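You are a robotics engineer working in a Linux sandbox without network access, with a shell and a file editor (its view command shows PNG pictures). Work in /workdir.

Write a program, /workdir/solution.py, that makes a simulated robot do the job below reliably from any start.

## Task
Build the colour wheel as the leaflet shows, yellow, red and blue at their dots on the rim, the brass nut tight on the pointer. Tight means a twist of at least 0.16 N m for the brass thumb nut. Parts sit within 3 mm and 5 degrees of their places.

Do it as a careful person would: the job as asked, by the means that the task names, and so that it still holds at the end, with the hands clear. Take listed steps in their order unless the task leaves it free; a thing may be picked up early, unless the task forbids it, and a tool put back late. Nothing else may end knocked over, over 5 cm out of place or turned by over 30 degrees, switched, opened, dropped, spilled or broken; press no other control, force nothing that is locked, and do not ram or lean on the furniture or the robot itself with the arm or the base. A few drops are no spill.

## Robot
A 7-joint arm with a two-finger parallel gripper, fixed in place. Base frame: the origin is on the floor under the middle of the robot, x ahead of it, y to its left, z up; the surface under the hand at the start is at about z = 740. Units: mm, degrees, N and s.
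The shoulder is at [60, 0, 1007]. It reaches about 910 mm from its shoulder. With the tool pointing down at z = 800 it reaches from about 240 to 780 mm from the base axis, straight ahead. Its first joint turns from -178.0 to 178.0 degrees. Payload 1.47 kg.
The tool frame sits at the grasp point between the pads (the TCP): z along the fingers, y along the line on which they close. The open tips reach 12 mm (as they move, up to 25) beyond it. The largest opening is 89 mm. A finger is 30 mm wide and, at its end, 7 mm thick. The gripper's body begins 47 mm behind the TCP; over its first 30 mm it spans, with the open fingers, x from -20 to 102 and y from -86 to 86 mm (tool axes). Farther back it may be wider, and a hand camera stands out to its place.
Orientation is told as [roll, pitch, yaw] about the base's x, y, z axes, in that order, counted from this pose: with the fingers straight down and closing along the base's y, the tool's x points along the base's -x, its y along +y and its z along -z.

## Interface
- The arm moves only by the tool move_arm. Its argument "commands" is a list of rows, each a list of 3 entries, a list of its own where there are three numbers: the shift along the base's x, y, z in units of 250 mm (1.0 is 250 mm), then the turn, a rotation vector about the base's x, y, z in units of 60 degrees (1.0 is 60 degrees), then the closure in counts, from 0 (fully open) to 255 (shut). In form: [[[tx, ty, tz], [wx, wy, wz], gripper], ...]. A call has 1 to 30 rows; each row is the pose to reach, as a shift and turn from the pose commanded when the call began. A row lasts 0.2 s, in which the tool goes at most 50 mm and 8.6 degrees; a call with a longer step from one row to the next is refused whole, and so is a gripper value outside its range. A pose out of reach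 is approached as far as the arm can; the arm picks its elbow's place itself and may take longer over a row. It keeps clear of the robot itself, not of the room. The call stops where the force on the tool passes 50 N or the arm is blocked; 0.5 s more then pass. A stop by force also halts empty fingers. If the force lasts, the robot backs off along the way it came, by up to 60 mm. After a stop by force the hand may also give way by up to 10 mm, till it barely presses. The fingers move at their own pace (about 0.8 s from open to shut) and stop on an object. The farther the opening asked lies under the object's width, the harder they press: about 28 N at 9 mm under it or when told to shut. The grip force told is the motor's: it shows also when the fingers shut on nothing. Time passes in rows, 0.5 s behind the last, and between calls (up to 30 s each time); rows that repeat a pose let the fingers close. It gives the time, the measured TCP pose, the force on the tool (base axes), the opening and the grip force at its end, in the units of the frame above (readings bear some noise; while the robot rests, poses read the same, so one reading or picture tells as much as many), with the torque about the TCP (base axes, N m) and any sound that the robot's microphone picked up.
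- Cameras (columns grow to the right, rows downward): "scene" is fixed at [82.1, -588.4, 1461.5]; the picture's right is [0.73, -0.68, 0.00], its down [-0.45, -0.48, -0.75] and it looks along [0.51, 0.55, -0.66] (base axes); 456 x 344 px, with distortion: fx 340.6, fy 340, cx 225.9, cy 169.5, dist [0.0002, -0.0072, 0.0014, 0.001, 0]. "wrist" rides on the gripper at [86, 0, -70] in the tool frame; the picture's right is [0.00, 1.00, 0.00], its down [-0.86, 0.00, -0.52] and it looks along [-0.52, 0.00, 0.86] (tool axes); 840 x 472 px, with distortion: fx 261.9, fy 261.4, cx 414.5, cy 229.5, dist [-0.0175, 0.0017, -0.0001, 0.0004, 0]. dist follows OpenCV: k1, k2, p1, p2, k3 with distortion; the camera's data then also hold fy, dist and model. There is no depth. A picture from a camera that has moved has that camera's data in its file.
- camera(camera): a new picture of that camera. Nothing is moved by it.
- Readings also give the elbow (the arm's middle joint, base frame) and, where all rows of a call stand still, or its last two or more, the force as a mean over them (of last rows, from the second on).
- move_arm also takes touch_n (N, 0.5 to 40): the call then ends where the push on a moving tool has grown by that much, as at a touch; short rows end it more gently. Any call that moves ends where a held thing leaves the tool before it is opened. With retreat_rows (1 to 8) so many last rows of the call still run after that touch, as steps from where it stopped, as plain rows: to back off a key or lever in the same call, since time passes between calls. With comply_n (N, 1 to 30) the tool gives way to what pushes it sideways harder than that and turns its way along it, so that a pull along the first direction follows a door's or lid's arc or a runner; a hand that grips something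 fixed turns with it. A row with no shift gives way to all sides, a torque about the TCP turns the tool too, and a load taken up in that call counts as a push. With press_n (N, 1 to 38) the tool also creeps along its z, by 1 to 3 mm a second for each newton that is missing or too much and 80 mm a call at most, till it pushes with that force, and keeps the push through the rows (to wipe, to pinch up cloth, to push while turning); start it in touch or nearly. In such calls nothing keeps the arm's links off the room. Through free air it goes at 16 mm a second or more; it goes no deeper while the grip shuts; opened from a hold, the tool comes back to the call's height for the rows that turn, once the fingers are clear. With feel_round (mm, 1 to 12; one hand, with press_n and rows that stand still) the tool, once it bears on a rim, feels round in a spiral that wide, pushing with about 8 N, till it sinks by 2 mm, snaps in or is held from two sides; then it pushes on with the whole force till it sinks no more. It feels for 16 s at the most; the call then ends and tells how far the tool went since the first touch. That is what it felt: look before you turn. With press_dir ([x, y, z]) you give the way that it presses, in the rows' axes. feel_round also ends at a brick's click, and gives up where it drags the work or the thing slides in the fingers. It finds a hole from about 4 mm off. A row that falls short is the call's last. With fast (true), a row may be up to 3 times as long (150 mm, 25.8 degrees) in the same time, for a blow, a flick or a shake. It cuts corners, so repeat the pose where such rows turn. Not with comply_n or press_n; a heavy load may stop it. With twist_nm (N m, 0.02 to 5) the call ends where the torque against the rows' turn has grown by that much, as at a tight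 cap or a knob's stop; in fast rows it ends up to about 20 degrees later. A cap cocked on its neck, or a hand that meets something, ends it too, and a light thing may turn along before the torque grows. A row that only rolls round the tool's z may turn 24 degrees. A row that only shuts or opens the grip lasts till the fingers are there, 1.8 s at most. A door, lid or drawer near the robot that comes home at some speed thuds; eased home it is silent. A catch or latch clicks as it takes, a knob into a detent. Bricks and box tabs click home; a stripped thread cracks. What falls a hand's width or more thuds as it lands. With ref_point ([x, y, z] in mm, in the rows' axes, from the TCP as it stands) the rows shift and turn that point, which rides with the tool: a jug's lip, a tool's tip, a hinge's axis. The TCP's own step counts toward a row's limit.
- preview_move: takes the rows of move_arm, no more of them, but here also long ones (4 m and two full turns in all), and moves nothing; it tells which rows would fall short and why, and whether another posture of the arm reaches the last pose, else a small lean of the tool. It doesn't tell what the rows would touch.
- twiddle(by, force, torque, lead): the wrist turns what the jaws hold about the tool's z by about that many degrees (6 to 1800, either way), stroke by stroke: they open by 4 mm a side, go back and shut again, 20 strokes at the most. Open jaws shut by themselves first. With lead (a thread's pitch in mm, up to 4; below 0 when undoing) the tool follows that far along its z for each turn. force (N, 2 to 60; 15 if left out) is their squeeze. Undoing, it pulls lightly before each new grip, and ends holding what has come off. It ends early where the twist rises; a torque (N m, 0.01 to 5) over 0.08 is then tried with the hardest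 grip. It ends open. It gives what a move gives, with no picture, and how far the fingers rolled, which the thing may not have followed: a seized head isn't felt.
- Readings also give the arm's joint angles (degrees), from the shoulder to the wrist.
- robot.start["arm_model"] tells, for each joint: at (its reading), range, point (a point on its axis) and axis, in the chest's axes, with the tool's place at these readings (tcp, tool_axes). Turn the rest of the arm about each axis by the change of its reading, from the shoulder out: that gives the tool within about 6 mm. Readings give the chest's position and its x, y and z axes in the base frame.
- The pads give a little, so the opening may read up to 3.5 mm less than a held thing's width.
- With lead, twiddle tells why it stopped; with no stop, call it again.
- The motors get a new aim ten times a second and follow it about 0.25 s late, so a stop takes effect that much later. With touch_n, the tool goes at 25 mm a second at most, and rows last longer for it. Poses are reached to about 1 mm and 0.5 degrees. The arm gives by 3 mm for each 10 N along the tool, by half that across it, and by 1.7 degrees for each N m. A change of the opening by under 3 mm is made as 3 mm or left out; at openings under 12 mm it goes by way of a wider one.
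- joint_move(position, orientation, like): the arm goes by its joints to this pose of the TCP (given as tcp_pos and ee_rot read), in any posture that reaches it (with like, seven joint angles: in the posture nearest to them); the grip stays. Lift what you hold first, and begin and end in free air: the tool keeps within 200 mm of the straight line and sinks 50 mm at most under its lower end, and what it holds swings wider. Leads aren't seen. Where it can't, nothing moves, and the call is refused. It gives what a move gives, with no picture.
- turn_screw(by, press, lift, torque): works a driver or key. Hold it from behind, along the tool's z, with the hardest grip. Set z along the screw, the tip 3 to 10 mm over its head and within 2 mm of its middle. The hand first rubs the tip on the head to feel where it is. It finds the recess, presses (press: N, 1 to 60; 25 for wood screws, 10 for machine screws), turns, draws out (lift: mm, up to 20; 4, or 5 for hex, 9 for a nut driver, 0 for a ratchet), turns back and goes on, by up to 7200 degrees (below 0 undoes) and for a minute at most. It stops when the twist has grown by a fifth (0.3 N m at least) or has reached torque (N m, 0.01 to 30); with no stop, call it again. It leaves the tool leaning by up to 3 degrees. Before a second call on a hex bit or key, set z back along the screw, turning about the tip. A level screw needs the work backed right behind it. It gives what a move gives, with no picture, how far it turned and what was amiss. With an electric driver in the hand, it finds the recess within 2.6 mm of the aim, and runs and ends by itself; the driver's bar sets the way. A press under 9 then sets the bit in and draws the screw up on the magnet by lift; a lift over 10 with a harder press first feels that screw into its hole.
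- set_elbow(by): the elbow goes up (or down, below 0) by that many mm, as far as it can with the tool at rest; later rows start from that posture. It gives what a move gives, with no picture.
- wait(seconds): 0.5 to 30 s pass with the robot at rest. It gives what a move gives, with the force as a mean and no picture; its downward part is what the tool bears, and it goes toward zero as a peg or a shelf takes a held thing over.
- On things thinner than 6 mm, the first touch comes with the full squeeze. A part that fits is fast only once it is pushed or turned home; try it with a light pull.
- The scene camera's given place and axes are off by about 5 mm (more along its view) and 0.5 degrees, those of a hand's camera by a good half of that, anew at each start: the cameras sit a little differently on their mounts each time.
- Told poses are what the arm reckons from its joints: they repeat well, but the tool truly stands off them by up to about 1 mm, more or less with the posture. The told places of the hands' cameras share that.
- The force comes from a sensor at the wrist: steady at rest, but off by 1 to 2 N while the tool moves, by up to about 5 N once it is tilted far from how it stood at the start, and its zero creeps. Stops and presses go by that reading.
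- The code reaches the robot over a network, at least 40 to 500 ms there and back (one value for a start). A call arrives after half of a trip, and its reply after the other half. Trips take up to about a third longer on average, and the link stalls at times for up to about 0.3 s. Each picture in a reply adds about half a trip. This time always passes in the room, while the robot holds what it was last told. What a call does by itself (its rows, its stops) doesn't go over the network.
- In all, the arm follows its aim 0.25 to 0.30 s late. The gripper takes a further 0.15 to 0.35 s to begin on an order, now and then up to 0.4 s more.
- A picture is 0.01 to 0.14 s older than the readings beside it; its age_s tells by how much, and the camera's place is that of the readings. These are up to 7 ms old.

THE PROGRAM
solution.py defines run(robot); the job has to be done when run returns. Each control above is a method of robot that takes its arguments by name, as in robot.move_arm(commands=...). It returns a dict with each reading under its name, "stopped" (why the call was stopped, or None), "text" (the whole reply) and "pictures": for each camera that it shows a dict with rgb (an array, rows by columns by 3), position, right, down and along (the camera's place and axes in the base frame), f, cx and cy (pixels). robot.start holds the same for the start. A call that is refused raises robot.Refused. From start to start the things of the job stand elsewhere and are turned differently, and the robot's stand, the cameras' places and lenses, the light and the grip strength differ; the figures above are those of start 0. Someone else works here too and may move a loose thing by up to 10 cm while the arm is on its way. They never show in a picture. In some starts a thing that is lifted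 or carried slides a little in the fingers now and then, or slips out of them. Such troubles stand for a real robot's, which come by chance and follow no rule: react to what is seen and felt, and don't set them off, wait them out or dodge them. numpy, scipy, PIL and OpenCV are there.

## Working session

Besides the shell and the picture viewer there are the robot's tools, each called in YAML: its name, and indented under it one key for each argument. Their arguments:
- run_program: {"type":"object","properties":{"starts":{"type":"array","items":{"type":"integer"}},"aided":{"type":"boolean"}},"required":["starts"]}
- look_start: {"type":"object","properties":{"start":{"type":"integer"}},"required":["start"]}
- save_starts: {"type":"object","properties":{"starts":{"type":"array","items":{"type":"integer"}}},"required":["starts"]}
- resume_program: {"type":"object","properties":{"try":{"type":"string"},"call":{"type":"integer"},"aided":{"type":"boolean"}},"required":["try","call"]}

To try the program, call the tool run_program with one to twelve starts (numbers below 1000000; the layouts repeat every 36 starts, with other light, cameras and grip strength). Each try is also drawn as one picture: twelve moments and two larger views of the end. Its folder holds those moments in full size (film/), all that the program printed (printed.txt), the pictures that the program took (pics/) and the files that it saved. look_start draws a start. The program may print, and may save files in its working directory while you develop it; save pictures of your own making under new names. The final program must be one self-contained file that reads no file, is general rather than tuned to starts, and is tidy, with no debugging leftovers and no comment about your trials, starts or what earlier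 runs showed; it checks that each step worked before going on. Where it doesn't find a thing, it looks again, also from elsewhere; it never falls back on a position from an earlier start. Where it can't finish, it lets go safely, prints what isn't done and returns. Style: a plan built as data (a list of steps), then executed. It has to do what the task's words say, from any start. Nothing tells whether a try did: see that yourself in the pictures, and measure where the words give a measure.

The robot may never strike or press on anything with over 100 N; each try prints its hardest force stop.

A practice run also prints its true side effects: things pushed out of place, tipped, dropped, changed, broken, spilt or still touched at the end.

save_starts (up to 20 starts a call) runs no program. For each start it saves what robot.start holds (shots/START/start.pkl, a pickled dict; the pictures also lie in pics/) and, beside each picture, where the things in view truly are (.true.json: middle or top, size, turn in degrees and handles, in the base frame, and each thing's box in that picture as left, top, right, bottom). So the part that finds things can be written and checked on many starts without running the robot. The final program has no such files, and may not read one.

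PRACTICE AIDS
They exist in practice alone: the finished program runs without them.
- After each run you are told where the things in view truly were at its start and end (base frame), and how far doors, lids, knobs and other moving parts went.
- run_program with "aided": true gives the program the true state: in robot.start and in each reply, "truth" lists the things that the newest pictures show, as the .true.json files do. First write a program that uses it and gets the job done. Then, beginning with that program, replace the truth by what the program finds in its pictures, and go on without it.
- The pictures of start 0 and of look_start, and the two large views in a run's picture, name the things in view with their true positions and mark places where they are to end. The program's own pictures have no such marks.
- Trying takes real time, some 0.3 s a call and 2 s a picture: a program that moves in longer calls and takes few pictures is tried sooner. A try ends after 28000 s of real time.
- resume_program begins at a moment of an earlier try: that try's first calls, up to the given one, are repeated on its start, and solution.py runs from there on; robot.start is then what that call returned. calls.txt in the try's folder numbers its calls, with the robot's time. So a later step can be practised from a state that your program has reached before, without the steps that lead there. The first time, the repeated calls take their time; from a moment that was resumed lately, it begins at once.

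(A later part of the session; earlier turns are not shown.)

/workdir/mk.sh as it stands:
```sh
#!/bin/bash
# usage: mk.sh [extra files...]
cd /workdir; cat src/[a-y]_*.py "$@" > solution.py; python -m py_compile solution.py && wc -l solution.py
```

```bash
cd /workdir && cat src/d_arm.py src/e_bench.py
```

```text
# ---------------------------------------------------------------- the robot

OPENINGS = (0, 8, 13.9, 22.8, 32.8, 46.8, 68, 88.7)
CLOSURES = (255, 230, 215, 190, 160, 120, 60, 0)


class Arm:
    """The robot's controls, with poses in the frame in which its camera's place is told."""

    def __init__(self, robot):
        self.robot, self.closure = robot, 0
        self.mount, self.white = np.eye(4), None
        camera = told_pose(robot.start["pictures"]["wrist"])
        self.offset = (camera @ inverse(CAMERA))[:3, 3] - robot.start["tcp_pos"]
        self.read(robot.start)

    def read(self, reply):
        rotation = Rotation.from_euler("xyz", reply["ee_rot"], degrees=True).as_matrix()
        self.pose = frame(rotation, reply["tcp_pos"] + self.offset) @ DOWN
        self.opening, self.joints = reply["width"], np.array(reply["joint angles"])
        return reply

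    def follow(self, poses, **limits):
        """Passes through the poses, one to a row. Returns why it stopped short, or None."""
        start = self.pose
        poses = [pose for before, after in zip([start] + poses, poses)
                 for pose in steps_to(before, after, int(rows_needed(before, after)) + 1)]
        for first in range(0, len(poses), 21):
            chunk = poses[first:first + 21]
            steps = [difference(pose, start) for pose in chunk]
            rows = [[(step[:3] / 250).tolist(), (step[3:] / 60).tolist(), self.closure]
                    for step in steps]
            reply = self.read(self.robot.move_arm(commands=rows, **limits))
            start = chunk[-1]
            if reply["stopped"] or rows_needed(self.pose, start) > 0.25:
                return reply["stopped"] or "the pose is out of reach"
        return None

    def move(self, poses):
        """Passes through the poses and comes to rest."""
        stop = self.follow(poses + poses[-1:])
        if stop:
            raise Setback(f"a move ended early: {stop}")

    def settle(self, goal):
        """Goes straight to the goal and takes out what the arm is left off by."""
        self.move(line(self.pose, goal))
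        for _ in range(2):
            if length(difference(goal, self.pose)[:2]) > 0.2:
                self.move([goal])

    def feel(self, goal, pace, force=4.0):
        """Goes straight to the goal, so many mm to a row. Returns whether it met something."""
        step = difference(goal, self.pose)
        count = int(max(length(step[:3]) / pace, length(step[3:]))) + 1
        return self.follow(steps_to(self.pose, goal, count), touch_n=force) is not None

    def wriggle(self):
        """Presses down and feels round until what it holds sinks and bears again."""
        self.read(self.robot.move_arm(commands=[[[0, 0, 0], [0, 0, 0], self.closure]] * 5,
                                      press_n=5, press_dir=[0, 0, -1], feel_round=2))

    def grip(self, opening):
        self.closure = round(np.interp(opening, OPENINGS, CLOSURES))
        self.read(self.robot.move_arm(commands=[[[0, 0, 0], [0, 0, 0], self.closure]] * 2))

    def twist(self, torque, pitch):
        """Screws on what is between the fingers. Returns why that ended, or None if it goes on."""
        reply = self.read(self.robot.twiddle(by=1800, force=15, torque=torque, lead=pitch))
        self.closure = round(np.interp(self.opening, OPENINGS, CLOSURES))
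        return reply["stopped"]

    def swing_to(self, goal):
        """Goes by the joints, which also brings the elbow back up."""
        angles = Rotation.from_matrix((goal @ DOWN)[:3, :3]).as_euler("xyz", degrees=True)
        self.read(self.robot.joint_move(position=(goal[:3, 3] - self.offset).tolist(),
                                        orientation=angles.tolist(), like=posture(goal)))

    def raise_elbow(self):
        """Brings the elbow back up if it has wandered to a side."""
        joints = posture(self.pose)
        if joints and (abs(self.joints[2]) > 40 or abs(self.joints[6] - joints[6]) > 15):
            pose = self.pose
            self.swing_to(pose)
            self.move(line(self.pose, pose))

    def look(self):
        picture = self.robot.camera(camera="wrist")["pictures"]["wrist"]
        if self.white is None:
            self.white = white_of(picture)
        camera = told_pose(picture)
        self.pose = camera @ inverse(CAMERA)
        return View(picture, camera @ self.mount, self.pose, self.opening, self.white)


# ---------------------------------------------------------------- what is where

LOOSE = (8, 8, 8, 5, 5, 15)     # how far a loose part is expected from a guess


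class Bench:
    """The poses of the board, the disc and the parts, kept up to date from pictures."""

    def __init__(self):
        self.board, self.disc = Board(), Disc()
        self.board_pose = self.disc_pose = None
        parts = [Segment(name) for name in PAINTS] + [Sleeve(), Pointer(), Nut()]
        self.parts = {part.name: part for part in parts}
        self.cradles = np.empty((0, 3))

    def seat_of(self, part):
        return self.disc_pose @ part.seat

    def cover(self, view, extra=()):
        """A mask of the seated parts and of some more (part, pose)."""
        things = [(part, part.pose) for part in self.parts.values() if part.seated] + list(extra)
        return view.stencil([piece for part, pose in things
                             for piece in part.silhouette(view, pose)], 1)

    def move_disc(self, pose):
        for part in self.parts.values():
            if part.seated:
                part.pose = pose @ inverse(self.disc_pose) @ part.pose
        self.disc_pose = pose

    def track_disc(self, view, extra=()):
        """Fits the disc anew near its last place. Returns whether it is there."""
        for stages in (FROM_NEARBY, FROM_AFAR):
            fit = fit_pose(self.disc, [view], self.disc_pose, (5, 5, 0.3, 0.15, 0.15, 2), stages,
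                           blind=self.cover(view, extra))
            if fit.quality > 0.6:
                self.move_disc(fit.pose)
                return True
        return False

    def find_disc(self, view):
        """Looks for the disc all over a view. Returns whether it is there."""
        if self.disc_pose is not None and self.track_disc(view):
            return True
        guess = self.disc.sighting(view, Chart((600, 0, TABLE_HEIGHT + 32), (400, 650), 3))
        if guess is None:
            return False
        fit = fit_pose(self.disc, [view], guess, (5, 5, 3, 0.3, 0.3, 3))
        if fit.quality > 0.5:
            self.move_disc(fit.pose)
        return fit.quality > 0.5

    def calibrate(self, views):
        """Fits the disc, and the error of the camera's mount, which it returns."""
        def place(x, view):
            error = view.camera @ inverse(nudged(np.eye(4), x[6:])) @ inverse(view.camera)
            return error @ nudged(self.disc_pose, x[:6])

        spread = (10, 10, 10, 0.3, 0.3, 3) + (3, 3, 3, 0.4, 0.4, 0.4)
        x, quality = fit_model(self.disc, views, place, spread, FROM_AFAR + FROM_NEARBY)
        if quality < 0.75:
            raise Setback("the pictures of the disc do not agree")
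        mount = nudged(np.eye(4), x[6:])
        for view in views:
            view.camera = view.camera @ mount
        self.disc_pose = nudged(self.disc_pose, x[:6])
        level = shift(*self.disc_pose[:3, 3]) @ turn(Z * heading(self.disc_pose[:3, 0]))
        self.board_pose = fit_pose(self.board, views, level @ Board.UNDER_DISC,
                                   (10, 10, 0.01, 0.001, 0.001, 2)).pose
        return mount

    def bedded(self, part, views, fit):
        """The fit made anew with a round part flat on the ground, if it is nearly so."""
        tilt = angle_between(fit.pose[:3, 2], Z)
        pitch = 90 * round(tilt / 90)
        level = turn(Z * heading(fit.pose[:3, 2 if pitch == 90 else 0])) @ turn(Y * pitch)
        gap = self.heights(fit.pose[None, :3, 3])[0] + apply(level, part.cloud)[:, 2].min()
        if abs(tilt - pitch) > 15 or abs(gap) > 6:
            return Fit(fit.pose, fit.quality - 0.1)
        return fit_pose(part, views, shift(*fit.pose[:3, 3] - Z * gap) @ level,
                        (5, 5, 0.01, 0.01, 0.01, 10), FROM_NEARBY)

    def right_way_up(self, segment, views, fit):
        """The fit of a segment made anew, knob up or knob down as the views show it."""
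        over = shift(z=-segment.THICKNESS) @ turn(X * 180)
        up = fit.pose if fit.pose[2, 2] > 0 else fit.pose @ over
        contrasts = [segment.knob_contrast(view, up) for view in views]
        contrasts = [contrast for contrast in contrasts if contrast is not None]
        if not contrasts or (np.median(contrasts) > 0.12) == (fit.pose[2, 2] > 0):
            return fit
        return fit_pose(segment, views, fit.pose @ over, LOOSE, FROM_NEARBY)

    def best_fit(self, part, views, guesses):
        """The best of the fits from several guesses that leave the part on the bench."""
        best = best_of([])
        for guess in guesses:
            fit = fit_pose(part, views, guess, LOOSE)
            if part.can_lie:
                fit = self.bedded(part, views, fit)
            elif isinstance(part, Segment) and fit.quality > 0.3:
                fit = self.right_way_up(part, views, fit)
            if -12 < self.heights(apply(fit.pose, part.cloud)).min() < 80:
                best = best_of([best, fit])
            if best.quality > 0.88:
                break
        return best

    def search(self, part, views, chart):
        """Looks for a part all over a chart. Returns whether it is there."""
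        places = sorted((place for view in views for place in part.sightings(view, chart)),
                        key=lambda place: -place[0])
        for place in [place for score, place in places[:5] if score > 0.3]:
            fit = self.best_fit(part, views, [place @ rest for rest in part.rests])
            if fit.quality > 0.62:
                part.pose, part.views = fit.pose, views
                return True
        return False

    def track(self, part, view):
        """Fits a part anew near its last place. Returns whether it is still there."""
        if part.is_edge_on(view, part.pose):
            return True
        part.views = [*part.views, view]
        level = shift(*part.pose[:3, 3]) @ turn(Z * heading(part.pose[:3, 0]))
        guesses = [part.pose] + [level @ rest for rest in part.rests if part.can_lie]
        fit = self.best_fit(part, part.views, guesses)
        if fit.quality < 0.5 or fit_pose(part, [view], fit.pose, [1] * 6, FROM_NEARBY).quality < 0.35:
            return False
        part.pose = min((fit.pose @ symmetry for symmetry in part.symmetries),
                        key=lambda pose: rows_needed(pose, part.pose))
        return True

    def measure_seated(self, part, view):
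        """The fit of a part that is taken to be at its seat, in the frame of that seat."""
        above = [other for other in self.parts.values()
                 if other.seated and other.seat[2, 3] > part.seat[2, 3] + 1]
        blind = view.stencil([piece for other in above
                              for piece in other.silhouette(view, other.pose)], 2)
        seat, was_seated = self.seat_of(part), part.seated
        part.seated = True
        lean = 0.1 if part.can_lie else 2
        guesses = [seat] + [seat @ shift(z=height) @ turn(Z * angle) for angle in (-15, 0, 15)
                            for height in (0, part.thread) if part.thread]
        fit = best_of(fit_pose(part, [view], guess, (part.play, part.play, 3, lean, lean, 10),
                               stages, blind=blind)
                      for guess in guesses for stages in (FROM_AFAR, FROM_NEARBY))
        part.seated = was_seated
        return Fit(inverse(seat) @ fit.pose, fit.quality)

    def check_seat(self, part, view):
        """Whether a view shows the part at its seat. What is screwed fast counts as seated anyway."""
        offset, quality = self.measure_seated(part, view)
        rise = (apply(offset, part.cloud) - part.cloud)[:, 2]
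        angle = heading(offset[:3, 0])
        seen = (quality > 0.5 and -3.5 < rise.min() and rise.max() < 3.5 + part.thread
                and length(offset[:2, 3]) < 2.5 and (part.can_lie or abs(angle) < 3.5 + part.fast))
        if seen:
            height = np.clip(offset[2, 3], 0, part.thread)
            part.pose = self.seat_of(part) @ shift(z=height) @ turn(Z * angle)
        part.seated = seen or part.fast
        return seen

    def obstacles(self, without=None):
        """Points on all that the hand must not meet, bar the level ground."""
        clouds = [apply(part.pose, part.cloud) for part in self.parts.values()
                  if part.pose is not None and part is not without]
        if without is not self.parts["pointer"]:
            clouds.append(self.cradles)
        return np.concatenate(clouds + [apply(self.disc_pose, self.disc.cloud),
                                        apply(self.board_pose, self.board.outline),
                                        apply(self.board_pose, self.board.surroundings)])

    def heights(self, points):
        """How far points are above the board or the table."""
        local = apply(inverse(self.board_pose), points)
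        return local[:, 2] + Board.THICKNESS * np.any(abs(local[:, :2]) > Board.HALF_SIZE, 1)

    def free_spots(self, part):
        """Level places with room for a part, the nearest first."""
        spots = np.array([(x, y, -Board.THICKNESS * (x < -Board.HALF_SIZE[0]))
                          for x in (-290, -245, -70, -10, 50) for y in range(-360, 361, 45)])
        spots = apply(self.board_pose, spots)
        others = self.obstacles(part)[:, :2]
        spots = [spot for spot in spots
                 if length(others - spot[:2]).min() > max(part.radius + 15, 50)
                 and 290 < length((spot - SHOULDER)[:2]) < 600
                 and length(spot - part.pose[:3, 3]) > 40]
        return sorted(spots, key=lambda spot: length(spot - part.pose[:3, 3]))


# ---------------------------------------------------------------- choosing grasps and ways

Transfer = namedtuple("Transfer", "pose grasp goal final")      # final: the goal is the seat

RELEASE_GAP = 12                        # how much wider than a part the fingers open to let go
LOOK, HOVER, RETREAT = 110, 32, 70      # how far the tool stands back from a grasp


class Planner:
    """Chooses grasps and ways that are in reach and clear of the bench."""

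    def __init__(self, bench):
        self.bench = bench
        self.failed = []        # poses of the tool that led to a setback

    def clearance(self, tool, boxes, obstacles):
        local = apply(inverse(tool), obstacles)
        return distance_to(boxes, local[length(local + 100 * Z) < 260])

    def strain(self, tool, opening, obstacles, back):
        """The cost of going to a pose from so far back along the tool; infinite if it can't be."""
        tilt = angle_between(tool[:3, 2], -Z)
        if tilt > 66:
            return np.inf
        poses = [tool, tool @ shift(z=-back)]
        joints = [posture(pose) for pose in poses]
        if None in joints:
            return np.inf
        boxes = finger_boxes(opening) + BODY_BOXES
        extremes = apply(tool, np.concatenate([corners(box) for box in boxes]))
        room = min(self.clearance(pose, boxes, obstacles) for pose in poses)
        if room < 1.5 or self.bench.heights(extremes).min() < 0:
            return np.inf
        roll, stretch = abs(joints[0][6]), 90 - min(joints[0][3], joints[1][3])
        return (0.02 * tilt + 0.4 * max(7 - room, 0) + 0.002 * roll + 0.03 * max(roll - 125, 0)
                + 0.05 * max(stretch - 25, 0)
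                + 3 * sum(rows_needed(tool, pose) < 3.5 for pose in self.failed))

    def picks(self, part, tool, poses, grasps):
        """The feasible (cost, pose, grasp) of a part, the cheapest first."""
        obstacles, spin_now = self.bench.obstacles(part), to_polar(tool)[5]
        picks = []
        for pose, grasp in product(poses, grasps):
            strain = self.strain(pose @ grasp.tool, grasp.opening, obstacles, LOOK)
            if strain < np.inf:
                detour = abs(to_polar(pose @ grasp.tool)[5] - spin_now)
                picks.append((grasp.cost + strain + 0.004 * detour, pose, grasp))
        return sorted(picks, key=lambda pick: pick[0])

    def cheapest(self, part, picks, goals):
        """The best (pose, grasp, goal) that takes a part to one of the goals, or None."""
        obstacles, best, least = self.bench.obstacles(part), None, np.inf
        for (cost, pose, grasp), goal in product(picks, goals):
            if cost >= least:
                break
            end = goal @ grasp.tool
            cost += self.strain(end, grasp.width + RELEASE_GAP, obstacles, RETREAT)
            if cost < least:
                cost += 0.003 * abs(to_polar(pose @ grasp.tool)[5] - to_polar(end)[5])
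            if cost < least:
                best, least = (pose, grasp, goal), cost
        return best

    def resting_places(self, part):
        """Batches of poses in which a part can be put down, the most useful first."""
        spots = self.bench.free_spots(part)[:18:3]
        for rest, spot, slack in product(part.restings(), spots, (0, 10)):
            place = shift(*spot) @ shift(z=slack - apply(rest, part.cloud)[:, 2].min())
            goals = [place @ turn(Z * angle) @ rest for angle in range(0, 360, 30)]
            # A plate that stays face down is to lie with its raised edge towards the robot.
            homeward = unit((SHOULDER - spot) * (1, 1, 0))
            yield [goal for goal in goals
                   if part.can_lie or goal[2, 2] > -0.3 or goal[:3, 2] @ homeward > 0.3]

    def transfer(self, part, tool):
        """How to take a part to its seat, or else to a place from which that is easier."""
        poses = [part.pose @ symmetry for symmetry in part.symmetries]
        seats = [self.bench.seat_of(part) @ symmetry for symmetry in part.symmetries]
        picks = self.picks(part, tool, poses, part.grasps)
        if choice := self.cheapest(part, [pick for pick in picks if pick[2].exact], seats):
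            return Transfer(*choice, True)
        picks = picks or self.picks(part, tool, [part.pose], part.makeshifts())[:150]
        for goals in self.resting_places(part):
            if choice := self.cheapest(part, picks, goals):
                return Transfer(*choice, False)
        raise Setback(f"there is no room to take hold of the {part.name}")

    def parking(self, part, grip, opening):
        """Where to put down a part that is held at grip in the tool frame."""
        obstacles = self.bench.obstacles(part)
        for goals in self.resting_places(part):
            costs = [self.strain(goal @ inverse(grip), opening + RELEASE_GAP, obstacles, RETREAT)
                     for goal in goals]
            if min(costs, default=np.inf) < np.inf:
                return goals[np.argmin(costs)]
        raise Setback(f"there is no room to put down the {part.name}")

    def way(self, start, goal, opening, part=None, grip=None):
        """The poses of a move that keeps low but clear, with a part held at grip in the tool frame."""
        step = difference(goal, start)
        if length(step[:2]) < 12 and length(step[3:]) < 20:
            return line(start, goal)
        boxes = finger_boxes(opening) + BODY_BOXES
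        extremes = np.concatenate([corners(box) for box in boxes])
        if part:
            load = apply(grip, part.cloud)
            extremes = np.r_[extremes, load]
            boxes.append(np.c_[load.min(0), load.max(0)])
        obstacles = self.bench.obstacles(part)
        first, last = to_polar(start), to_polar(goal)

        def at(share, height, bow):
            """The pose at a share of the way, with all that moves at least so high over the board."""
            values = first + (last - first) * share
            values[1] -= bow * max(values[1] - 430, 0) * np.sin(np.pi * share)
            lowest = apply(from_polar(*values), extremes)[:, 2].min() - self.bench.board_pose[2, 3]
            values[2] += max(height - lowest, 0)
            poses = (from_polar(*values - inwards * np.eye(6)[1]) for inwards in range(0, 41, 4))
            return next((pose for pose in poses if posture(pose)), from_polar(*values))

        def rows(shape):
            probes = [at(share, *shape) for share in np.linspace(0, 1, 13)]
            return 12 * max(map(rows_needed, probes, probes[1:]))

        best, most_room = None, -np.inf
        for shape in ((52, 0), (52, 0.7), (88, 0), (88, 0.7), (125, 0), (125, 1)):
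            probes = [at(share, *shape) for share in np.linspace(0, 1, int(2 * rows(shape)) + 2)]
            room = (min(7, *(self.clearance(pose, boxes, obstacles) for pose in probes))
                    - sum(posture(pose) is None for pose in probes) / len(probes))
            if room > most_room:
                best, most_room = shape, room
            if room == 7:
                break
        return (line(start, at(0, *best)) + [at(share, *best) for share in eased(rows(best))]
                + line(at(1, *best), goal))
```

```bash
cd /workdir && cat src/f_job.py src/g_plan.py; cat dev_trace.py dev_tail.py dev_drop.py dev_resume.py
```

```text
# ---------------------------------------------------------------- the job

TORQUE, PITCH = 0.24, 1.25      # N m with which the nut is tightened, and mm to a turn
# Where to try again, in mm from the aim, when a part lands on a rim.
PECKS = np.r_[np.zeros((2, 3)), ring(0.8, 0, 6), arc(1.7, range(30, 390, 45))]


def overhead(x, y):
    """The tool pose from which the camera looks nearly straight down on a place from high up."""
    tool = turn(-Y * 25) @ turn(Z * 180) @ DOWN
    return shift(*(np.array([x, y, TABLE_HEIGHT + 410]) - (tool @ CAMERA)[:3, 3])) @ tool


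def facing(target, spin):
    """The most upright tool pose from which the camera sees a place clear of the fingers."""
    tools = [from_polar(heading(target - SHOULDER), 0, 0, 0, -lean, spin)
             for lean in range(0, 60, 10)]
    tools = [shift(*(target - apply(tool, (40, 0, 190)))) @ tool for tool in tools]
    return next((tool for tool in tools if posture(tool)), tools[-1])


class Job:
    """The steps of the plan. Each one raises Setback unless it is seen to have worked."""

    def __init__(self, robot):
        self.arm, self.bench = Arm(robot), Bench()
        self.planner = Planner(self.bench)
        # The part in the hand, its pose in the tool frame and its width between the fingers.
        self.held = self.grip = self.width = None
        self.oriented = False

    def travel(self, goal):
        self.arm.move(self.planner.way(self.arm.pose, goal, self.arm.opening, self.held, self.grip))

    def back_off(self, distance):
        poses = line(self.arm.pose, self.arm.pose @ shift(z=-distance))
        self.arm.follow(poses + poses[-1:])

    def view_from(self, pose):
        self.travel(pose)
        self.arm.raise_elbow()
        return self.arm.look()

    # ---- looking

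    def get_bearings(self):
        """Finds the disc, measures the camera's mount on it and then finds the parts."""
        arm, bench = self.arm, self.bench
        arm.mount, bench.disc_pose = np.eye(4), None
        arm.grip(0)
        for x, y in ((520, 0), (520, 250), (520, -250), (430, 0)):
            arm.swing_to(overhead(x, y))
            arm.move([overhead(x, y)])
            views = [arm.look()]
            if bench.find_disc(views[0]):
                break
        else:
            raise Setback("the disc is not in sight")
        x, y, _ = centre = bench.disc_pose[:3, 3]
        bench.board_pose = bench.disc_pose @ Board.UNDER_DISC
        for pose in (overhead(x - 80, y + 260), overhead(x - 80, y - 260),
                     facing(centre, 100), facing(centre, -100)):
            self.travel(pose)
            views.append(arm.look())
        arm.mount = bench.calibrate(views)
        self.find_parts(views[:3])
        pointer = bench.parts["pointer"].pose
        if pointer is not None:
            bench.cradles = apply(pointer, corners(((-44, -36, 36, 44), (-14, 0, 14), (-8, 0))))
        self.oriented = True

    def find_parts(self, views):
        charts = [Chart(apply(self.bench.board_pose, (-90, 0, 6)), (320, 640), 2),
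                  Chart(apply(self.bench.disc_pose, (0, 0, 12)), (170, 170), 1.5)]
        choices = [views] + [[view] for view in views]
        for part in self.bench.parts.values():
            if not part.seated and not any(self.bench.search(part, some, chart)
                                           for some in choices for chart in charts):
                part.pose = None

    def survey(self, variant):
        """Finds the disc and the loose parts again, from a different side with each variant."""
        self.arm.grip(0)
        x, y, _ = self.bench.board_pose[:3, 3] + arc(60 * (variant > 0), [130 * variant])[0]
        offsets = (260, 0, -260) if self.arm.pose[1, 3] > y else (-260, 0, 260)
        views = [self.view_from(overhead(x - 110, y + offset)) for offset in offsets]
        if not any(self.bench.find_disc(views[k]) for k in (1, 0, 2)):
            raise Setback("the disc is not in sight")
        self.find_parts(views)

    def track_disc(self, view, extra=()):
        if not self.bench.track_disc(view, extra):
            raise Setback("the disc is no longer where it was seen")

    def confirm_seated(self, part):
        view = self.arm.look()
        self.track_disc(view, [(part, self.bench.seat_of(part))])
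        if not self.bench.check_seat(part, view):
            raise Setback(f"the {part.name} is not down on its seat")

    def astray(self, parts):
        """Those of the parts that are not seen at their seats from any of three sides."""
        for spin in (0, 100, -100):
            if parts:
                view = self.view_from(facing(self.bench.disc_pose[:3, 3], spin))
                self.track_disc(view)
                parts = [part for part in parts if not self.bench.check_seat(part, view)]
        return parts

    # ---- handling

    def approach(self, part):
        """Brings the open fingers just short of a part, measuring it on the way."""
        arm = self.arm

        def track(view):
            if not self.bench.track(part, view):
                raise Setback(f"the {part.name} is no longer where it was seen")

        if part.pose is None:
            raise Setback(f"the {part.name} is not in sight")
        if part.can_lie:
            track(self.view_from(facing(part.pose[:3, 3], 0)))
        for distance in (LOOK, HOVER, HOVER, HOVER, HOVER):
            transfer = self.planner.transfer(part, arm.pose)
            part.pose, grasp = transfer.pose, transfer.grasp
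            tool = part.pose @ grasp.tool
            if abs(arm.opening - grasp.opening) > 3:
                arm.grip(grasp.opening)
            self.travel(tool @ shift(z=-distance))
            if distance == LOOK:
                arm.raise_elbow()
            track(arm.look())
            step = difference(part.pose @ grasp.tool, tool)
            if distance == HOVER and length(step[:3]) < 6 and length(step[3:]) < 16:
                return transfer._replace(pose=part.pose)
        raise Setback(f"the {part.name} does not keep its place")

    def reach_round(self, part, tool):
        """Feels the last of the way to a pose that has a part between the fingers."""
        self.arm.move(line(self.arm.pose, tool @ shift(z=-22)))
        self.arm.feel(tool, 3)
        if length(difference(tool, self.arm.pose)[:3]) > 3:
            raise Setback(f"the fingers met something beside the {part.name}")

    def take(self, part, transfer):
        arm, grasp = self.arm, transfer.grasp
        tool = transfer.pose @ grasp.tool
        self.planner.failed.append(tool)
        self.reach_round(part, tool)
        arm.grip(0)
        self.width = grasp.width
        if not self.holding():
            raise Setback(f"the fingers missed the {part.name}")
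        x, _, z = apply(inverse(arm.pose), tool[:3, 3])
        self.held, self.grip = part, shift(x, 0, z) @ inverse(grasp.tool)
        self.planner.failed.pop()

    def holding(self):
        return abs(self.arm.opening - self.width) < (9 if self.width > 35 else 2.8)

    def check_hold(self):
        if not self.holding():
            raise Setback(f"the {self.held.name} has slipped out of the fingers")

    def release(self):
        part, self.held = self.held, None
        self.arm.grip(self.width + RELEASE_GAP)
        part.pose, part.views = self.arm.pose @ self.grip, ()
        self.back_off(RETREAT)

    def put_down(self, goal):
        """Sets the held part on the table or the board."""
        tool = goal @ inverse(self.grip)
        self.travel(shift(z=20) @ tool)
        self.check_hold()
        self.arm.feel(shift(z=-3) @ tool, 1.5, 3)
        self.release()

    def sight(self, sure_of_depth):
        """Measures the held part and the disc in one picture.

        A round part shows too little to tell a slide along the fingers from one across them, so
        only the one that is not known is measured.
        """
        self.check_hold()
        part, view = self.held, self.arm.look()
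        if not part.can_lie:
            spread = (3, 0.3, 0.3 if sure_of_depth else 3, 0.3, 6, 10)
        else:
            spread = (3, 0.3, 0.05, 0.1, 0.3, 4) if sure_of_depth else (0.05, 0.3, 3, 0.1, 0.3, 4)
        starts = [(0, FROM_AFAR), (0, FROM_NEARBY)]
        starts += [(slide, FROM_NEARBY) for slide in (3, 6, 9) if not sure_of_depth]
        fit = best_of(fit_pose(part, [view], view.tool @ shift(z=slide) @ self.grip, spread, stages,
                               view.tool[:3, :3]) for slide, stages in starts)
        if fit.quality < (0.25 if part.can_lie else 0.45):
            raise Setback(f"the {part.name} has shifted in the fingers")
        self.grip = inverse(view.tool) @ fit.pose
        self.track_disc(view, [(part, fit.pose)])

    def insert(self, part, goal):
        """Lowers the held part into its pocket or on to the post."""
        arm, place = self.arm, inverse(self.bench.disc_pose) @ goal

        def tool_at(height, offset=(0, 0, 0)):
            return (self.bench.disc_pose @ shift(*offset) @ place @ shift(z=height)
                    @ inverse(self.grip))

        def height():
            return (inverse(self.bench.disc_pose @ place) @ arm.pose @ self.grip)[2, 3]

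        for _ in range(3):
            self.travel(tool_at(part.entry + 12))
            self.sight(False)
            step = difference(tool_at(part.entry + 12), arm.pose)
            if length(step[:3]) < 4 and length(step[3:]) < 4:
                break
        if self.planner.strain(tool_at(0), part.width + RELEASE_GAP,
                               self.bench.obstacles(part), RETREAT) == np.inf:
            raise Setback(f"the {part.name} sits too much askew in the fingers")
        for number, offset in enumerate(PECKS):
            arm.settle(tool_at(part.entry + 3, offset))
            arm.feel(tool_at(max(part.entry - 9, -1.5), offset), 1, 3)
            self.check_hold()
            if height() < part.entry - 4:
                break
            if number == 0:
                self.grip = shift(z=height() - part.entry) @ self.grip
                arm.move(line(arm.pose, shift(z=5) @ arm.pose))
                self.sight(True)
        else:
            raise Setback(f"the {part.name} does not go in")
        if height() > part.thread + 2:
            arm.feel(shift(z=part.thread - height() - 2) @ arm.pose, 2.5, 5)
        for _ in range(3):
            if height() > part.thread + 4:      # it rests on the step below the post's thread
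                arm.wriggle()
        if height() > part.thread + 4:
            raise Setback(f"the {part.name} sticks on its way down")

    def let_go(self):
        """Frees the hand: what it holds is put down where there is room."""
        arm, part = self.arm, self.held
        arm.follow([arm.pose])
        if part and arm.opening > 5:
            self.put_down(self.planner.parking(part, self.grip, self.width))
        elif arm.pose[2, 3] < TABLE_HEIGHT + 150:
            self.held = None
            arm.grip(arm.opening + RELEASE_GAP)
            self.back_off(RETREAT)
        self.held = None

    def recover(self, variant, name):
        """Frees the hand and takes stock; the part named may have got to its seat after all."""
        self.let_go()
        self.survey(variant)
        part = self.bench.parts.get(name)
        if part and (part.pose is None or length((part.pose - self.bench.seat_of(part))[:2, 3]) < 25):
            self.astray([part])

    # ---- the steps

    def install(self, name):
        """Takes a part to its seat, by way of a better place if it lies awkwardly."""
        part = self.bench.parts[name]
        for _ in range(5):
            transfer = self.approach(part)
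            self.take(part, transfer)
            if transfer.final:
                break
            self.put_down(transfer.goal)
            self.survey(0)
        else:
            raise Setback(f"the {name} does not come to lie well")
        self.planner.failed.append(transfer.goal @ transfer.grasp.tool)
        self.insert(part, transfer.goal)
        self.release()
        self.confirm_seated(part)
        self.planner.failed.clear()

    def tighten(self, name):
        """Screws the nut down on to the pointer until the twist at the wrist reaches TORQUE."""
        arm, nut = self.arm, self.bench.parts[name]

        def grasp():
            return min((nut.pose @ symmetry @ nut.grasps[0].tool for symmetry in nut.symmetries),
                       key=lambda tool: abs(to_polar(tool)[5]))

        arm.grip(nut.width + RELEASE_GAP)
        self.travel(grasp() @ shift(z=-HOVER))
        self.confirm_seated(nut)
        self.reach_round(nut, grasp())
        stop = next(filter(None, (arm.twist(TORQUE, PITCH) for _ in range(6))), "it turns freely")
        nut.fast = self.bench.parts["pointer"].fast = arm.opening > nut.width - 5
        self.back_off(RETREAT)
        self.confirm_seated(nut)
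        if "torque asked" not in stop or (nut.pose - self.bench.seat_of(nut))[2, 3] > 2.5:
            raise Setback(f"the nut is not tight: {stop}")

    def inspect(self, *names):
        """Checks the parts once more, which leaves the hand well above the wheel."""
        self.arm.grip(0)
        for part in self.astray([self.bench.parts[name] for name in names]):
            raise Setback(f"the {part.name} is not in its place")


# ---------------------------------------------------------------- the plan

Step = namedtuple("Step", "title action parts")

SEGMENTS = tuple(f"{size} {colour}" for size in ("large", "pale")
                 for colour in ("blue", "red", "yellow", "green", "purple", "orange"))
PLAN = [
    Step("find the disc and the parts", Job.get_bearings, ()),
    *(Step(f"set in the {name} segment", Job.install, (name,)) for name in SEGMENTS),
    Step("check the segments", Job.inspect, SEGMENTS),
    *(Step(f"put the {name} on the post", Job.install, (name,))
      for name in ("sleeve", "pointer", "nut")),
    Step("tighten the nut", Job.tighten, ("nut",)),
    Step("check the finished wheel", Job.inspect, SEGMENTS + ("pointer", "nut")),
]
ATTEMPTS = 10       # for each step


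def run(robot):
    job, finished, setbacks, upset = Job(robot), set(), Counter(), None

    def is_done(step):
        if step.action is Job.install:
            return job.bench.parts[step.parts[0]].seated
        return step in finished

    while pending := [step for step in PLAN if not is_done(step)]:
        step = upset or pending[0]
        if setbacks[step] == ATTEMPTS:
            with suppress(Setback, robot.Refused):
                job.let_go()
            print("Not done:", "; ".join(step.title for step in pending))
            return
        try:
            if upset and job.oriented:
                job.recover(setbacks[step] - 1, step.parts[0])
            else:
                step.action(job, *step.parts)
                finished.add(step)
            upset = None
        except (Setback, robot.Refused) as trouble:
            print(f"Trying to {step.title}: {trouble}")
            setbacks[step] += 1
            upset = step
    print("The colour wheel is built and the nut is tight.")


# ======== development tracing
np.set_printoptions(precision=2,suppress=True,linewidth=200)
_tf=open('trace.txt','w')
def T(*a): print(*a,file=_tf,flush=True)
def _pv(p): return None if p is None else np.r_[p[:3,3],heading(p[:3,0]),angle_between(p[:3,2],Z)]
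def _wrap(cls,name,fn):
    old=getattr(cls,name)
    def new(self,*a,**k):
        r=old(self,*a,**k);fn(self,r,*a,**k);return r
    setattr(cls,name,new)
_wrap(Bench,'best_fit',lambda s,r,part,views,g:T('   fit',part.name,len(views),_pv(r.pose),round(r.quality,2)))
_wrap(Bench,'track_disc',lambda s,r,*a:T('   disc',r,_pv(s.disc_pose)))
_wrap(Bench,'calibrate',lambda s,r,*a:T('calib',difference(r,np.eye(4)),_pv(s.disc_pose),_pv(s.board_pose)))
_wrap(Bench,'measure_seated',lambda s,r,part,v:T('  seated?',part.name,difference(r.pose,np.eye(4)),round(r.quality,2),'rise',abs((apply(r.pose,part.cloud)-part.cloud)[:,2]).max().round(1)))
_wrap(Planner,'transfer',lambda s,r,part,t:T('  plan',part.name,r.final,'exact',r.grasp.exact,'cost',round(r.grasp.cost,1),'w',round(r.grasp.width,1),'spin',round(heading(-r.grasp.tool[:3,0])),to_polar(r.pose@r.grasp.tool).round(),to_polar(r.goal@r.grasp.tool).round()))
_bo=best_of
def best_of(fits):
    global _last
    _last=_bo(fits);return _last
_sg=Job.sight
def _s1(self,sure):
    g=self.grip
    try: _sg(self,sure)
    finally: T('   grip',self.held.name,difference(self.grip,g),round(_last.quality,2),'at',_pv(self.arm.pose@self.grip))
_last=Fit(None,0)
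Job.sight=_s1
_wrap(Arm,'twist',lambda s,r,*a:T('  twist',s._reply['text'][s._reply['text'].find('fingers rolled'):].replace('\n','; '),s.pose[:3,3]))
_wrap(Arm,'look',lambda s,r:T('   look',getattr(s.robot,'n',0)))
_wrap(Arm,'feel',lambda s,r,goal,*a:T('  feel',r,'off',-difference(goal,s.pose)[:3],'F',s._reply['force'],'call',getattr(s.robot,'n',0)))
_wrap(Arm,'settle',lambda s,r,goal:T('  settle',-difference(goal,s.pose)))
_wrap(Arm,'read',lambda s,r,*a:setattr(s,'_reply',r))
_wrap(Arm,'swing_to',lambda s,r,*a:T('  swing',s.joints))
_wrap(Job,'take',lambda s,r,*a:T('  took',s.arm.opening,s.arm.joints,'t',s.arm._reply['t']))
_si=Setback.__init__
Setback.__init__=lambda s,m:(_si(s,m),T('SETBACK',m))[0]
_cases=[]
def _note(kind,job,part):
    import pickle
    b=job.bench
    _cases.append(dict(kind=kind,call=job.arm.robot.n+1,name=part.name,grip=job.grip,mount=job.arm.mount,white=job.arm.white,disc=b.disc_pose,board=b.board_pose,parts={n:(p.pose,p.seated) for n,p in b.parts.items()}))
    pickle.dump(_cases,open(globals().get('_casefile','cases.pkl'),'wb'))
_sight=Job.sight
def _s2(self,sure): _note('sure' if sure else 'sight',self,self.held);return _sight(self,sure)
Job.sight=_s2
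_cs=Job.confirm_seated
def _c2(self,part): _note('seat',self,part);return _cs(self,part)
Job.confirm_seated=_c2


# ======== development harness (not part of the final program)
import pickle as _pickle, time as _time, traceback as _tb
class _Rec:
    def __init__(s, robot):
        s._r = robot; s.start = robot.start; s.Refused = robot.Refused; s.n = 0
        s._f = open('log.pkl', 'wb'); s._log('start', {}, robot.start)
    def _log(s, name, kw, r):
        if isinstance(r, dict):
            r = dict(r); r['pictures'] = {k: dict(v, rgb=cv2.imencode('.png', v['rgb'])[1]) for k, v in (r.get('pictures') or {}).items()}
        _pickle.dump((name, kw, r), s._f); s._f.flush()
    def __getattr__(s, name):
        def call(**kw):
            s.n += 1
            try: r = getattr(s._r, name)(**kw)
            except s.Refused as e:
                s._log(name, kw, 'REFUSED ' + str(e)); raise
            s._log(name, kw, r); return r
        return call
_run = run
def run(robot):
    _run(_Rec(robot))


# ======== development: let parts fall on purpose to exercise the recovery
_ins=Job.insert;_dropped=set();_rng=None
def _ins2(self,part,goal):
    global _rng
    arm=self.arm
    if _rng is None: _rng=np.random.default_rng(int(abs(self.bench.disc_pose[0,3]*1e4))%100000)
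    if part.name in _dropped or _rng.random()>(0.9 if not isinstance(part,Segment) else 0.4):
        _dropped.add(part.name);return _ins(self,part,goal)
    _dropped.add(part.name)
    tool=shift(z=part.entry+12)@goal@inverse(self.grip)
    way=self.planner.way(arm.pose,tool,arm.opening,part,self.grip)
    k=int(_rng.uniform(0.35,0.95)*len(way))
    opened=round(np.interp(part.width+14,OPENINGS,CLOSURES))
    if isinstance(part,Segment) and _rng.random()<0.5:
        arm.move(way[:k+1]);p=to_polar(arm.pose);p[2]=TABLE_HEIGHT+135;p[3:5]=0
        arm.move(line(arm.pose,from_polar(*p)));p[3]=_rng.choice([-62,62]);p[5]=np.clip(p[5],-40,40);q=from_polar(*p)
        if posture(q): arm.follow(line(arm.pose,q)+[q])
        arm.grip(part.width+14);p[3]=0;p[2]+=20;arm.follow(line(arm.pose,from_polar(*p)))
        T('DROP tilted',part.name,arm.pose[:3,3])
    else:
        arm.follow(way[:max(k-8,1)]);start=arm.pose;rows=[]
        for j,pose in enumerate(way[max(k-8,1):k+6]):
            s=difference(pose,start);rows.append([(s[:3]/250).tolist(),(s[3:]/60).tolist(),opened if j>=5 else arm.closure])
        try: arm.read(arm.robot.move_arm(commands=rows))
        except arm.robot.Refused: pass
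        arm.grip(part.width+14);arm.follow(line(arm.pose,shift(z=30)@arm.pose))
        T('DROP on the way',part.name,arm.pose[:3,3])
    arm.grip(0)
    raise Setback('dropped on purpose')
Job.insert=_ins2


# ======== development: start from a resumed moment
_gb=Job.get_bearings
def _gb2(self):
    _gb(self)
    b=self.bench
    self.astray([p for p in b.parts.values() if p.pose is None or length((p.pose-b.seat_of(p))[:3,3])<12])
    T('SEATED',[p.name for p in b.parts.values() if p.seated])
PLAN[0]=PLAN[0]._replace(action=_gb2)
class _Shim:
    def __init__(s,robot):
        s._r=robot;s.Refused=robot.Refused
        r=robot.wait(seconds=0.5)
        if r['tcp_pos'][2]<900: r=robot.move_arm(commands=[[[0,0,k*0.1],[0,0,0],int(np.interp(r['width'],OPENINGS,CLOSURES))] for k in (1,2,3,3)])
        s.start=dict(r,pictures=robot.camera(camera='wrist')['pictures'])
    def __getattr__(s,n): return getattr(s._r,n)
_run3=run
def run(robot): _run3(_Shim(robot))
```

```bash
cd /workdir && ./mk.sh dev_trace.py dev_drop.py dev_tail.py && rm -rf /tmp/src_022 && cp -r src /tmp/src_022
```

```text
1692 solution.py
```

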